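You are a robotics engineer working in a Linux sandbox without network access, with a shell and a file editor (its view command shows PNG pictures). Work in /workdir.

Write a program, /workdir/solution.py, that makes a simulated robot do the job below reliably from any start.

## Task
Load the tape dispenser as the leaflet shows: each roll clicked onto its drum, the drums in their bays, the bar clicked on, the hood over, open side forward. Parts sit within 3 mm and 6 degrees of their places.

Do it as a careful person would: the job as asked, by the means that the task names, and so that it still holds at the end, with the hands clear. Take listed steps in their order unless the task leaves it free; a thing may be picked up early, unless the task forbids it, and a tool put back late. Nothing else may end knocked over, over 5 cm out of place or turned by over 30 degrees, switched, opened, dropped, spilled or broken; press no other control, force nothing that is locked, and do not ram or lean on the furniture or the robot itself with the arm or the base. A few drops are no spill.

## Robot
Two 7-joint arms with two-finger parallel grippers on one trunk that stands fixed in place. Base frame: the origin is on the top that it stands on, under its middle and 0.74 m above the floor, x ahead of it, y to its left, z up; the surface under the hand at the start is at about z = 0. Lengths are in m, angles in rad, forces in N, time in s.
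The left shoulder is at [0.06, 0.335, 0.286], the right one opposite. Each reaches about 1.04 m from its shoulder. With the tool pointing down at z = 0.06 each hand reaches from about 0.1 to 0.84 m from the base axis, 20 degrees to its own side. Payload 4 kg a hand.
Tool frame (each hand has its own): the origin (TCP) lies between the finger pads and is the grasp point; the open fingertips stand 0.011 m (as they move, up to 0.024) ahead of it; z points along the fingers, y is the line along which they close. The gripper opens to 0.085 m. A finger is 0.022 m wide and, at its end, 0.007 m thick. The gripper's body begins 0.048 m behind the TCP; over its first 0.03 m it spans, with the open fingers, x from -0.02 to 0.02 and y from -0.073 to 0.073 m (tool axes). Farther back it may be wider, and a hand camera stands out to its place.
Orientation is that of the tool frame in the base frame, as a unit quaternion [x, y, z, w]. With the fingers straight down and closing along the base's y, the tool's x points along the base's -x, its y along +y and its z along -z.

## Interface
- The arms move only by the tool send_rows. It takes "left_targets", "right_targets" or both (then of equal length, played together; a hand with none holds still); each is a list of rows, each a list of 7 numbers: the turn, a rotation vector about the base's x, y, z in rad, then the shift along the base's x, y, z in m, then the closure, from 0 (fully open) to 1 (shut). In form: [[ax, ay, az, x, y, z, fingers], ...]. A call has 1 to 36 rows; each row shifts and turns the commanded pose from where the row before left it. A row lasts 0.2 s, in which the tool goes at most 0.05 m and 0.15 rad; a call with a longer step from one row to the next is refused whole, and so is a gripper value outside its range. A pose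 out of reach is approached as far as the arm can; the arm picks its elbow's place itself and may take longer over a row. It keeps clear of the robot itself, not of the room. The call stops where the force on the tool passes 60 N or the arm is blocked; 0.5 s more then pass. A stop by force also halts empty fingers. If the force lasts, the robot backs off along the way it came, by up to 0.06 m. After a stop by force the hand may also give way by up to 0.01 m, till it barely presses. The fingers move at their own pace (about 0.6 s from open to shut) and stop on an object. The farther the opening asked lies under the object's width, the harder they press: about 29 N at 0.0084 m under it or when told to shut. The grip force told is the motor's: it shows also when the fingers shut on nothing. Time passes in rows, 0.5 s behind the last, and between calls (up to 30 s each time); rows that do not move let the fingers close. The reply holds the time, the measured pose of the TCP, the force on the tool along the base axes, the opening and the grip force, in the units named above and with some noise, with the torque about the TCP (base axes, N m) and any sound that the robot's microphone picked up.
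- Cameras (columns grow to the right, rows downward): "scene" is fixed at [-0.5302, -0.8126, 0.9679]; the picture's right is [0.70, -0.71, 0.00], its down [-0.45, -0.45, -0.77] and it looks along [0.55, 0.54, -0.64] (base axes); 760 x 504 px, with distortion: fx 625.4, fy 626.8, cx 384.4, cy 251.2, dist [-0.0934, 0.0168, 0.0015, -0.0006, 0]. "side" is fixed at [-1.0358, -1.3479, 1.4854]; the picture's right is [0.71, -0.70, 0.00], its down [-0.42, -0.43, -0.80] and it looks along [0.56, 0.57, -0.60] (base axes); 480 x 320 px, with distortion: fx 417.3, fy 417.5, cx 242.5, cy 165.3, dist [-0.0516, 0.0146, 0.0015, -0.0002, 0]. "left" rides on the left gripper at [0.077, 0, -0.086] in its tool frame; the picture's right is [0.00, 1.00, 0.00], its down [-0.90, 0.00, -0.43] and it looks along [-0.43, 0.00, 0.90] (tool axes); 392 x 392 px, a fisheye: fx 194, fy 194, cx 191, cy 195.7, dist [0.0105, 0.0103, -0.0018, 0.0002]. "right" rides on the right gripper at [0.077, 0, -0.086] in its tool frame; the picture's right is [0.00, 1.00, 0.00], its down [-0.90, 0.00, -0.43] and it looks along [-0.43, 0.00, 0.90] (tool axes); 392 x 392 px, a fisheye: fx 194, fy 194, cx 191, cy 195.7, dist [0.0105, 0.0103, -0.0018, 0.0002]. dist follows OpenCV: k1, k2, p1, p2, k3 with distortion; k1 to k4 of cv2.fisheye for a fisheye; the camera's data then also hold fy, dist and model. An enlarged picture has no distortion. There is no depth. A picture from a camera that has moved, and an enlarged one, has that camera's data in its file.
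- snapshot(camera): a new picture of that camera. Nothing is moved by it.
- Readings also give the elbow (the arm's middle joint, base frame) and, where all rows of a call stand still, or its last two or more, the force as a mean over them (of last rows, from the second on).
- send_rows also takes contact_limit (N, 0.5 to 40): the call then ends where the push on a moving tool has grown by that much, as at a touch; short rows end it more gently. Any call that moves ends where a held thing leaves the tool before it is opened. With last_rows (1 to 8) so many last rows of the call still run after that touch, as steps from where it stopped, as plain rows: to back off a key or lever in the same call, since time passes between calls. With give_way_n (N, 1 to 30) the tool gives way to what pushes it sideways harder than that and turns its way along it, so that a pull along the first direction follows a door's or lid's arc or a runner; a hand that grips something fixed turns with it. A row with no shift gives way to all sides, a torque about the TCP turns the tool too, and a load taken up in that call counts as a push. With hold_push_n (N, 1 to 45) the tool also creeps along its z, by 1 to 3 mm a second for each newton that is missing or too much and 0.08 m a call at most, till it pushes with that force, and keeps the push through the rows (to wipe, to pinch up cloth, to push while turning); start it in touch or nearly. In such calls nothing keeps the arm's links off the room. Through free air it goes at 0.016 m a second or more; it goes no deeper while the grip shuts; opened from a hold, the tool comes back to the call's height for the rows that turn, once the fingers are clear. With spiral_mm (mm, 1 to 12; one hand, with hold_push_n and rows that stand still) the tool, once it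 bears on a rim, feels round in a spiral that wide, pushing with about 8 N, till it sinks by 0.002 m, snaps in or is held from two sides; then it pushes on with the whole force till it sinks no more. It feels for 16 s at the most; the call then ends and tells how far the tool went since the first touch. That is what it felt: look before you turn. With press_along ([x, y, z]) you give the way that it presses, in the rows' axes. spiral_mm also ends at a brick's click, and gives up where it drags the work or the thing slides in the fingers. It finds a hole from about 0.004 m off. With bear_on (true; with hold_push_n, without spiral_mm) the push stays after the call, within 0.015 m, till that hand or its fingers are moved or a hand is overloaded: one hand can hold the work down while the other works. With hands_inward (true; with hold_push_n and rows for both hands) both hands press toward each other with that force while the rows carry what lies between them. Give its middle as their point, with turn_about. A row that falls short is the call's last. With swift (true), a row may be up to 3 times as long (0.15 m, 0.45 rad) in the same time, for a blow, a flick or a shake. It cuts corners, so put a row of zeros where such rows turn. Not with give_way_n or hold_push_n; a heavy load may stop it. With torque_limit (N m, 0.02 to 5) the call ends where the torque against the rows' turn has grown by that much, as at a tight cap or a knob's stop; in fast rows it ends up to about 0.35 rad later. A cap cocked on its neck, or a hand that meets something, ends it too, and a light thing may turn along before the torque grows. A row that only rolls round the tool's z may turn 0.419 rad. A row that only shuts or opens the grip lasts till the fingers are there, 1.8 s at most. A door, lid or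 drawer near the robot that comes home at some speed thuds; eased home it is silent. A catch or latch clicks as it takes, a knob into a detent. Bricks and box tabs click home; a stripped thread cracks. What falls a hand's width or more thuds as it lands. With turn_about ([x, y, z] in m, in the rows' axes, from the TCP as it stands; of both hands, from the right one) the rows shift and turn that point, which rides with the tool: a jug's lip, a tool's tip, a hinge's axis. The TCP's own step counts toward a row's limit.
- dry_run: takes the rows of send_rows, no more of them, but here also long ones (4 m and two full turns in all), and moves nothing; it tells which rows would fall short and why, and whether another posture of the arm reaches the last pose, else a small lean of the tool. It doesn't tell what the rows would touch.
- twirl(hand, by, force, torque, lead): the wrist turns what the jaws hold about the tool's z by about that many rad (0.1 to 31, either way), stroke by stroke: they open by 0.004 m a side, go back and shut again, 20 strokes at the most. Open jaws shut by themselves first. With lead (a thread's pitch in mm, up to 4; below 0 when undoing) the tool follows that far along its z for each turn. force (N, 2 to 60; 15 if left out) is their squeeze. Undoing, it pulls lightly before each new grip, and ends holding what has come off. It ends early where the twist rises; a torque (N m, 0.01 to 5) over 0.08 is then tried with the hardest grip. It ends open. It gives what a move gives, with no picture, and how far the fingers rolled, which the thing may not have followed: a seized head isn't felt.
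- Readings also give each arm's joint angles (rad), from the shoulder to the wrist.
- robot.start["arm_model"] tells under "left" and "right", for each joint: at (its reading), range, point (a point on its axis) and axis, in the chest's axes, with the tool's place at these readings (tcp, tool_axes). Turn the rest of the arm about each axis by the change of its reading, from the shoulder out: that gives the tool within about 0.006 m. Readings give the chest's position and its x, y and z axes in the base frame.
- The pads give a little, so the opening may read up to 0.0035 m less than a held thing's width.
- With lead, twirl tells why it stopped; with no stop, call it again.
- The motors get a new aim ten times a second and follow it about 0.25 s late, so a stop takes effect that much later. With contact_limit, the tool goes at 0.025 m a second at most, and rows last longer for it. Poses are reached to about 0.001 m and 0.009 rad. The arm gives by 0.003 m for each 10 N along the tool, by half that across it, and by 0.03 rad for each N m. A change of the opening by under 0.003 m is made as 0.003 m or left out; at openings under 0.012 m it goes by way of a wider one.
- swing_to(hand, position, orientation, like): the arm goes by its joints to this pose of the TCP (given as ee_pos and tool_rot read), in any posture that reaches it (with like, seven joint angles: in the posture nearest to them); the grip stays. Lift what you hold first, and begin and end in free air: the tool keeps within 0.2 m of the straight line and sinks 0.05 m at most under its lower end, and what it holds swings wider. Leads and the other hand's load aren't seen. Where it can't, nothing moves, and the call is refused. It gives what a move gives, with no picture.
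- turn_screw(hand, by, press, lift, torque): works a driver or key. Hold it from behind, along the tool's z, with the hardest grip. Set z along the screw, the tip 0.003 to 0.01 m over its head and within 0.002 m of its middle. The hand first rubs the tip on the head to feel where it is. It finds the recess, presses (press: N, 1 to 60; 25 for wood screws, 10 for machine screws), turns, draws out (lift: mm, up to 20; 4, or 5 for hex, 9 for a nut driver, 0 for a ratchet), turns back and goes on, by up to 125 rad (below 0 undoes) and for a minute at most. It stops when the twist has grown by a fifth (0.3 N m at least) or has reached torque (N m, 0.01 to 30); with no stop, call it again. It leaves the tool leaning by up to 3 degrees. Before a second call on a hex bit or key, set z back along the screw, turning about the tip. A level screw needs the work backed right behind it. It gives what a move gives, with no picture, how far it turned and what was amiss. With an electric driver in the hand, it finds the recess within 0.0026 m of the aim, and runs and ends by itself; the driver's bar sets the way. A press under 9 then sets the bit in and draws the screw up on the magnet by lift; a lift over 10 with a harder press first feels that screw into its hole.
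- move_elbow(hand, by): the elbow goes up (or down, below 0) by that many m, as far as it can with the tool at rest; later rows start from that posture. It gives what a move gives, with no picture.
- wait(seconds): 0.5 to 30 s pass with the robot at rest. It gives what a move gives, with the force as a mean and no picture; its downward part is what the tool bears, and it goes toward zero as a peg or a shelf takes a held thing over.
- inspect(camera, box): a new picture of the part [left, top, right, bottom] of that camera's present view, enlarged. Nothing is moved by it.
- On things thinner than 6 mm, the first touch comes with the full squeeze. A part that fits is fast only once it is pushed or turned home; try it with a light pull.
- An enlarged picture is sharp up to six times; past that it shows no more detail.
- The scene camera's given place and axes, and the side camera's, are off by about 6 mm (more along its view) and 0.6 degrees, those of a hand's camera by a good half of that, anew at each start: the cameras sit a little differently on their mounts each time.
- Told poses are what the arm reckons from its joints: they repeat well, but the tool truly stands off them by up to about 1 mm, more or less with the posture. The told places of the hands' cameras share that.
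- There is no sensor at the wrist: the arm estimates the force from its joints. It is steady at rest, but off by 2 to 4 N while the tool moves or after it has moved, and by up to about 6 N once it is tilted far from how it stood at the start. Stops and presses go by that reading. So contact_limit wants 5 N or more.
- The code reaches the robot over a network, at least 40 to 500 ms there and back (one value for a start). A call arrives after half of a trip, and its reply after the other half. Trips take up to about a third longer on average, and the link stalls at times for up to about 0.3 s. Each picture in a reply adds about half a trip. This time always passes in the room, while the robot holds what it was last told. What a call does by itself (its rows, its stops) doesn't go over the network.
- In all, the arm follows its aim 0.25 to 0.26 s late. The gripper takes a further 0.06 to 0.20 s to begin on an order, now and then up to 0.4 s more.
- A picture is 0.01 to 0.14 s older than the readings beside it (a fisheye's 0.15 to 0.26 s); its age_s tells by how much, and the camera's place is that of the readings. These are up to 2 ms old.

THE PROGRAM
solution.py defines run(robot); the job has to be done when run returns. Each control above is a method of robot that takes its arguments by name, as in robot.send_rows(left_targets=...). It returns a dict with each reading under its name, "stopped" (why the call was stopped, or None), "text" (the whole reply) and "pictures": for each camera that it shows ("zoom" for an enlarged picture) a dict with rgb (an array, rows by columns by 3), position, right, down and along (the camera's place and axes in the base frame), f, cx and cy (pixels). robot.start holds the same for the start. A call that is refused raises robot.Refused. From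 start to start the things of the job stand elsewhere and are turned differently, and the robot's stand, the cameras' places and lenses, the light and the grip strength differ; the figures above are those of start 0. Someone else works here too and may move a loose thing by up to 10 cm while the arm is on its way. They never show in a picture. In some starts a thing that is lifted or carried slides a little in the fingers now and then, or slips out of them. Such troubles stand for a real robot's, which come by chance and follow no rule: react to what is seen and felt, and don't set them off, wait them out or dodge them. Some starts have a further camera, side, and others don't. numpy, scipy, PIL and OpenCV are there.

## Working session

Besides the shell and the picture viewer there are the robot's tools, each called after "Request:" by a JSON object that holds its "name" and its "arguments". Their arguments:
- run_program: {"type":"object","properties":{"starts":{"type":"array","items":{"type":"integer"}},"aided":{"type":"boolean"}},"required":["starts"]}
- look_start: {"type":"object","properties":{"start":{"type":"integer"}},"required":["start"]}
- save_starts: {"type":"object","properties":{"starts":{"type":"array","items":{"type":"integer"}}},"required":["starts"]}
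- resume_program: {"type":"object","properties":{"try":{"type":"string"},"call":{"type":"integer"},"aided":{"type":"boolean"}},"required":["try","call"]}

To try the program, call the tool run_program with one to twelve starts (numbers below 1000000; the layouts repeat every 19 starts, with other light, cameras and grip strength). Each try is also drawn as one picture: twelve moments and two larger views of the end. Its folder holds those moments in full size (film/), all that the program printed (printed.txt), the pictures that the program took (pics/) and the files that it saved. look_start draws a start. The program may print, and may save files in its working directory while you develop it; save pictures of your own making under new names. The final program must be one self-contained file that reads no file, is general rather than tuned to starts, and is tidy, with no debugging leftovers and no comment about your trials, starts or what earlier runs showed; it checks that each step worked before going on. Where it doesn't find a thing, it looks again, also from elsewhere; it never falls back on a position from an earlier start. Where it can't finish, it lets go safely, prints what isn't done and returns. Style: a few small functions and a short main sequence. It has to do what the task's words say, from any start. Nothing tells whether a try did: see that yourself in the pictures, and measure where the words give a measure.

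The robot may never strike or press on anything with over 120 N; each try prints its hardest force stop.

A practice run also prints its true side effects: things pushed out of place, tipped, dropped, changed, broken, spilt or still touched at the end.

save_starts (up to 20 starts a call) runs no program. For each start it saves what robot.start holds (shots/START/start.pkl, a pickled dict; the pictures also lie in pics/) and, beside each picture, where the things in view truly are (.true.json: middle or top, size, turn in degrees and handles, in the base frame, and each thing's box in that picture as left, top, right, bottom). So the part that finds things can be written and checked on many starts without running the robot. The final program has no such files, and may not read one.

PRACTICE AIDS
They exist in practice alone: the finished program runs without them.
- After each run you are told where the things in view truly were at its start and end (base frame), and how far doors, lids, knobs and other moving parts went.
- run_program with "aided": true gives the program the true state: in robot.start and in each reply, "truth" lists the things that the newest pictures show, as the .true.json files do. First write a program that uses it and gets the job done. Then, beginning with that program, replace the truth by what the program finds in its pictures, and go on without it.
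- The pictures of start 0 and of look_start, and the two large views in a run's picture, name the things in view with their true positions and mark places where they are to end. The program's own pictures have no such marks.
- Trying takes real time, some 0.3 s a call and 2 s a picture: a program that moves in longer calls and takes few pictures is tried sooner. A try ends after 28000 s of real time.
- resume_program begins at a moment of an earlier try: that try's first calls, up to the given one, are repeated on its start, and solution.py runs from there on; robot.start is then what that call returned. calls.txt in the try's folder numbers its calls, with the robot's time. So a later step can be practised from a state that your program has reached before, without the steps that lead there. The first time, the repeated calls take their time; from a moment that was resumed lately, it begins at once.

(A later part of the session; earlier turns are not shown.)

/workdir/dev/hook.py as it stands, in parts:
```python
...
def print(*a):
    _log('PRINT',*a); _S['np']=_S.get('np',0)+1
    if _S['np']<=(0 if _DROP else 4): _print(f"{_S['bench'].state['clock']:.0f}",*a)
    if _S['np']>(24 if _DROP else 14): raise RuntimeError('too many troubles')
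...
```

```bash
cd /workdir; python3 - <<'E'
import ast,re
s=open('solution.py').read(); t=ast.parse(s)
names=[n.name for n in ast.walk(t) if isinstance(n,(ast.FunctionDef,ast.ClassDef))]+[x.id for n in t.body if isinstance(n,ast.Assign) for tg in n.targets for x in ast.walk(tg) if isinstance(x,ast.Name)]+[a.asname or a.name for n in t.body if isinstance(n,(ast.Import,ast.ImportFrom)) for a in n.names]
print('unused:',[n for n in names if len(re.findall(r'\b'+n+r'\b',s))<2])
print('suspect:',re.findall(r'.*(?:truth|\bopen\(|pickle|imwrite|trial|debug).*',s))
E
cmp solution.py dev/final_v4.py && echo clean build
```

```text
unused: ['run']
suspect: []
clean build
```

Request:
{"name": "run_program", "arguments": {"starts": [1053]}}

```text
start 1053: the program ran to its end; ended at 927 s after 416 calls; force stops 0; side effects: none; picture: runs/076_start1053/film.png
truly, at the start (base frame, m): bench tape dispenser middle [0.321, -0.28, 0.042], turned 176.0 degrees; yellow drum middle [0.396, 0.127, 0.023], turned -90.0 degrees; red drum middle [0.397, 0.025, 0.029], turned -90.0 degrees; blue drum middle [0.397, -0.077, 0.035], turned -90.0 degrees; clear dust hood middle [0.369, -0.561, 0.068], turned -5.0 degrees; narrow tape roll middle [0.121, 0.1, 0.006], turned -51.0 degrees; medium tape roll middle [0.238, -0.073, 0.012], turned 120.0 degrees; wide tape roll middle [0.157, -0.468, 0.018], turned 29.0 degrees; tape rest bar middle [0.172, -0.734, 0.006], turned -130.0 degrees; leaflet middle [0.598, -0.307, 0.133], turned -89.0 degrees; loading board middle [0.397, 0.025, 0.007], turned -90.0 degrees
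truly, at the end (base frame, m): bench tape dispenser middle [0.321, -0.28, 0.042], turned 176.0 degrees; yellow drum middle [0.38, -0.3, 0.07], turned 86.0 degrees; red drum middle [0.331, -0.298, 0.07], turned 86.0 degrees; blue drum middle [0.271, -0.293, 0.07], turned -94.0 degrees; clear dust hood middle [0.319, -0.297, 0.082], turned 176.0 degrees; narrow tape roll middle [0.38, -0.3, 0.07], turned 86.0 degrees; medium tape roll middle [0.331, -0.298, 0.07], turned 86.0 degrees; wide tape roll middle [0.271, -0.293, 0.07], turned 86.0 degrees; tape rest bar middle [0.326, -0.211, 0.058], turned -4.0 degrees; leaflet middle [0.598, -0.307, 0.133], turned -89.0 degrees; loading board middle [0.397, 0.025, 0.007], turned -90.0 degrees
```

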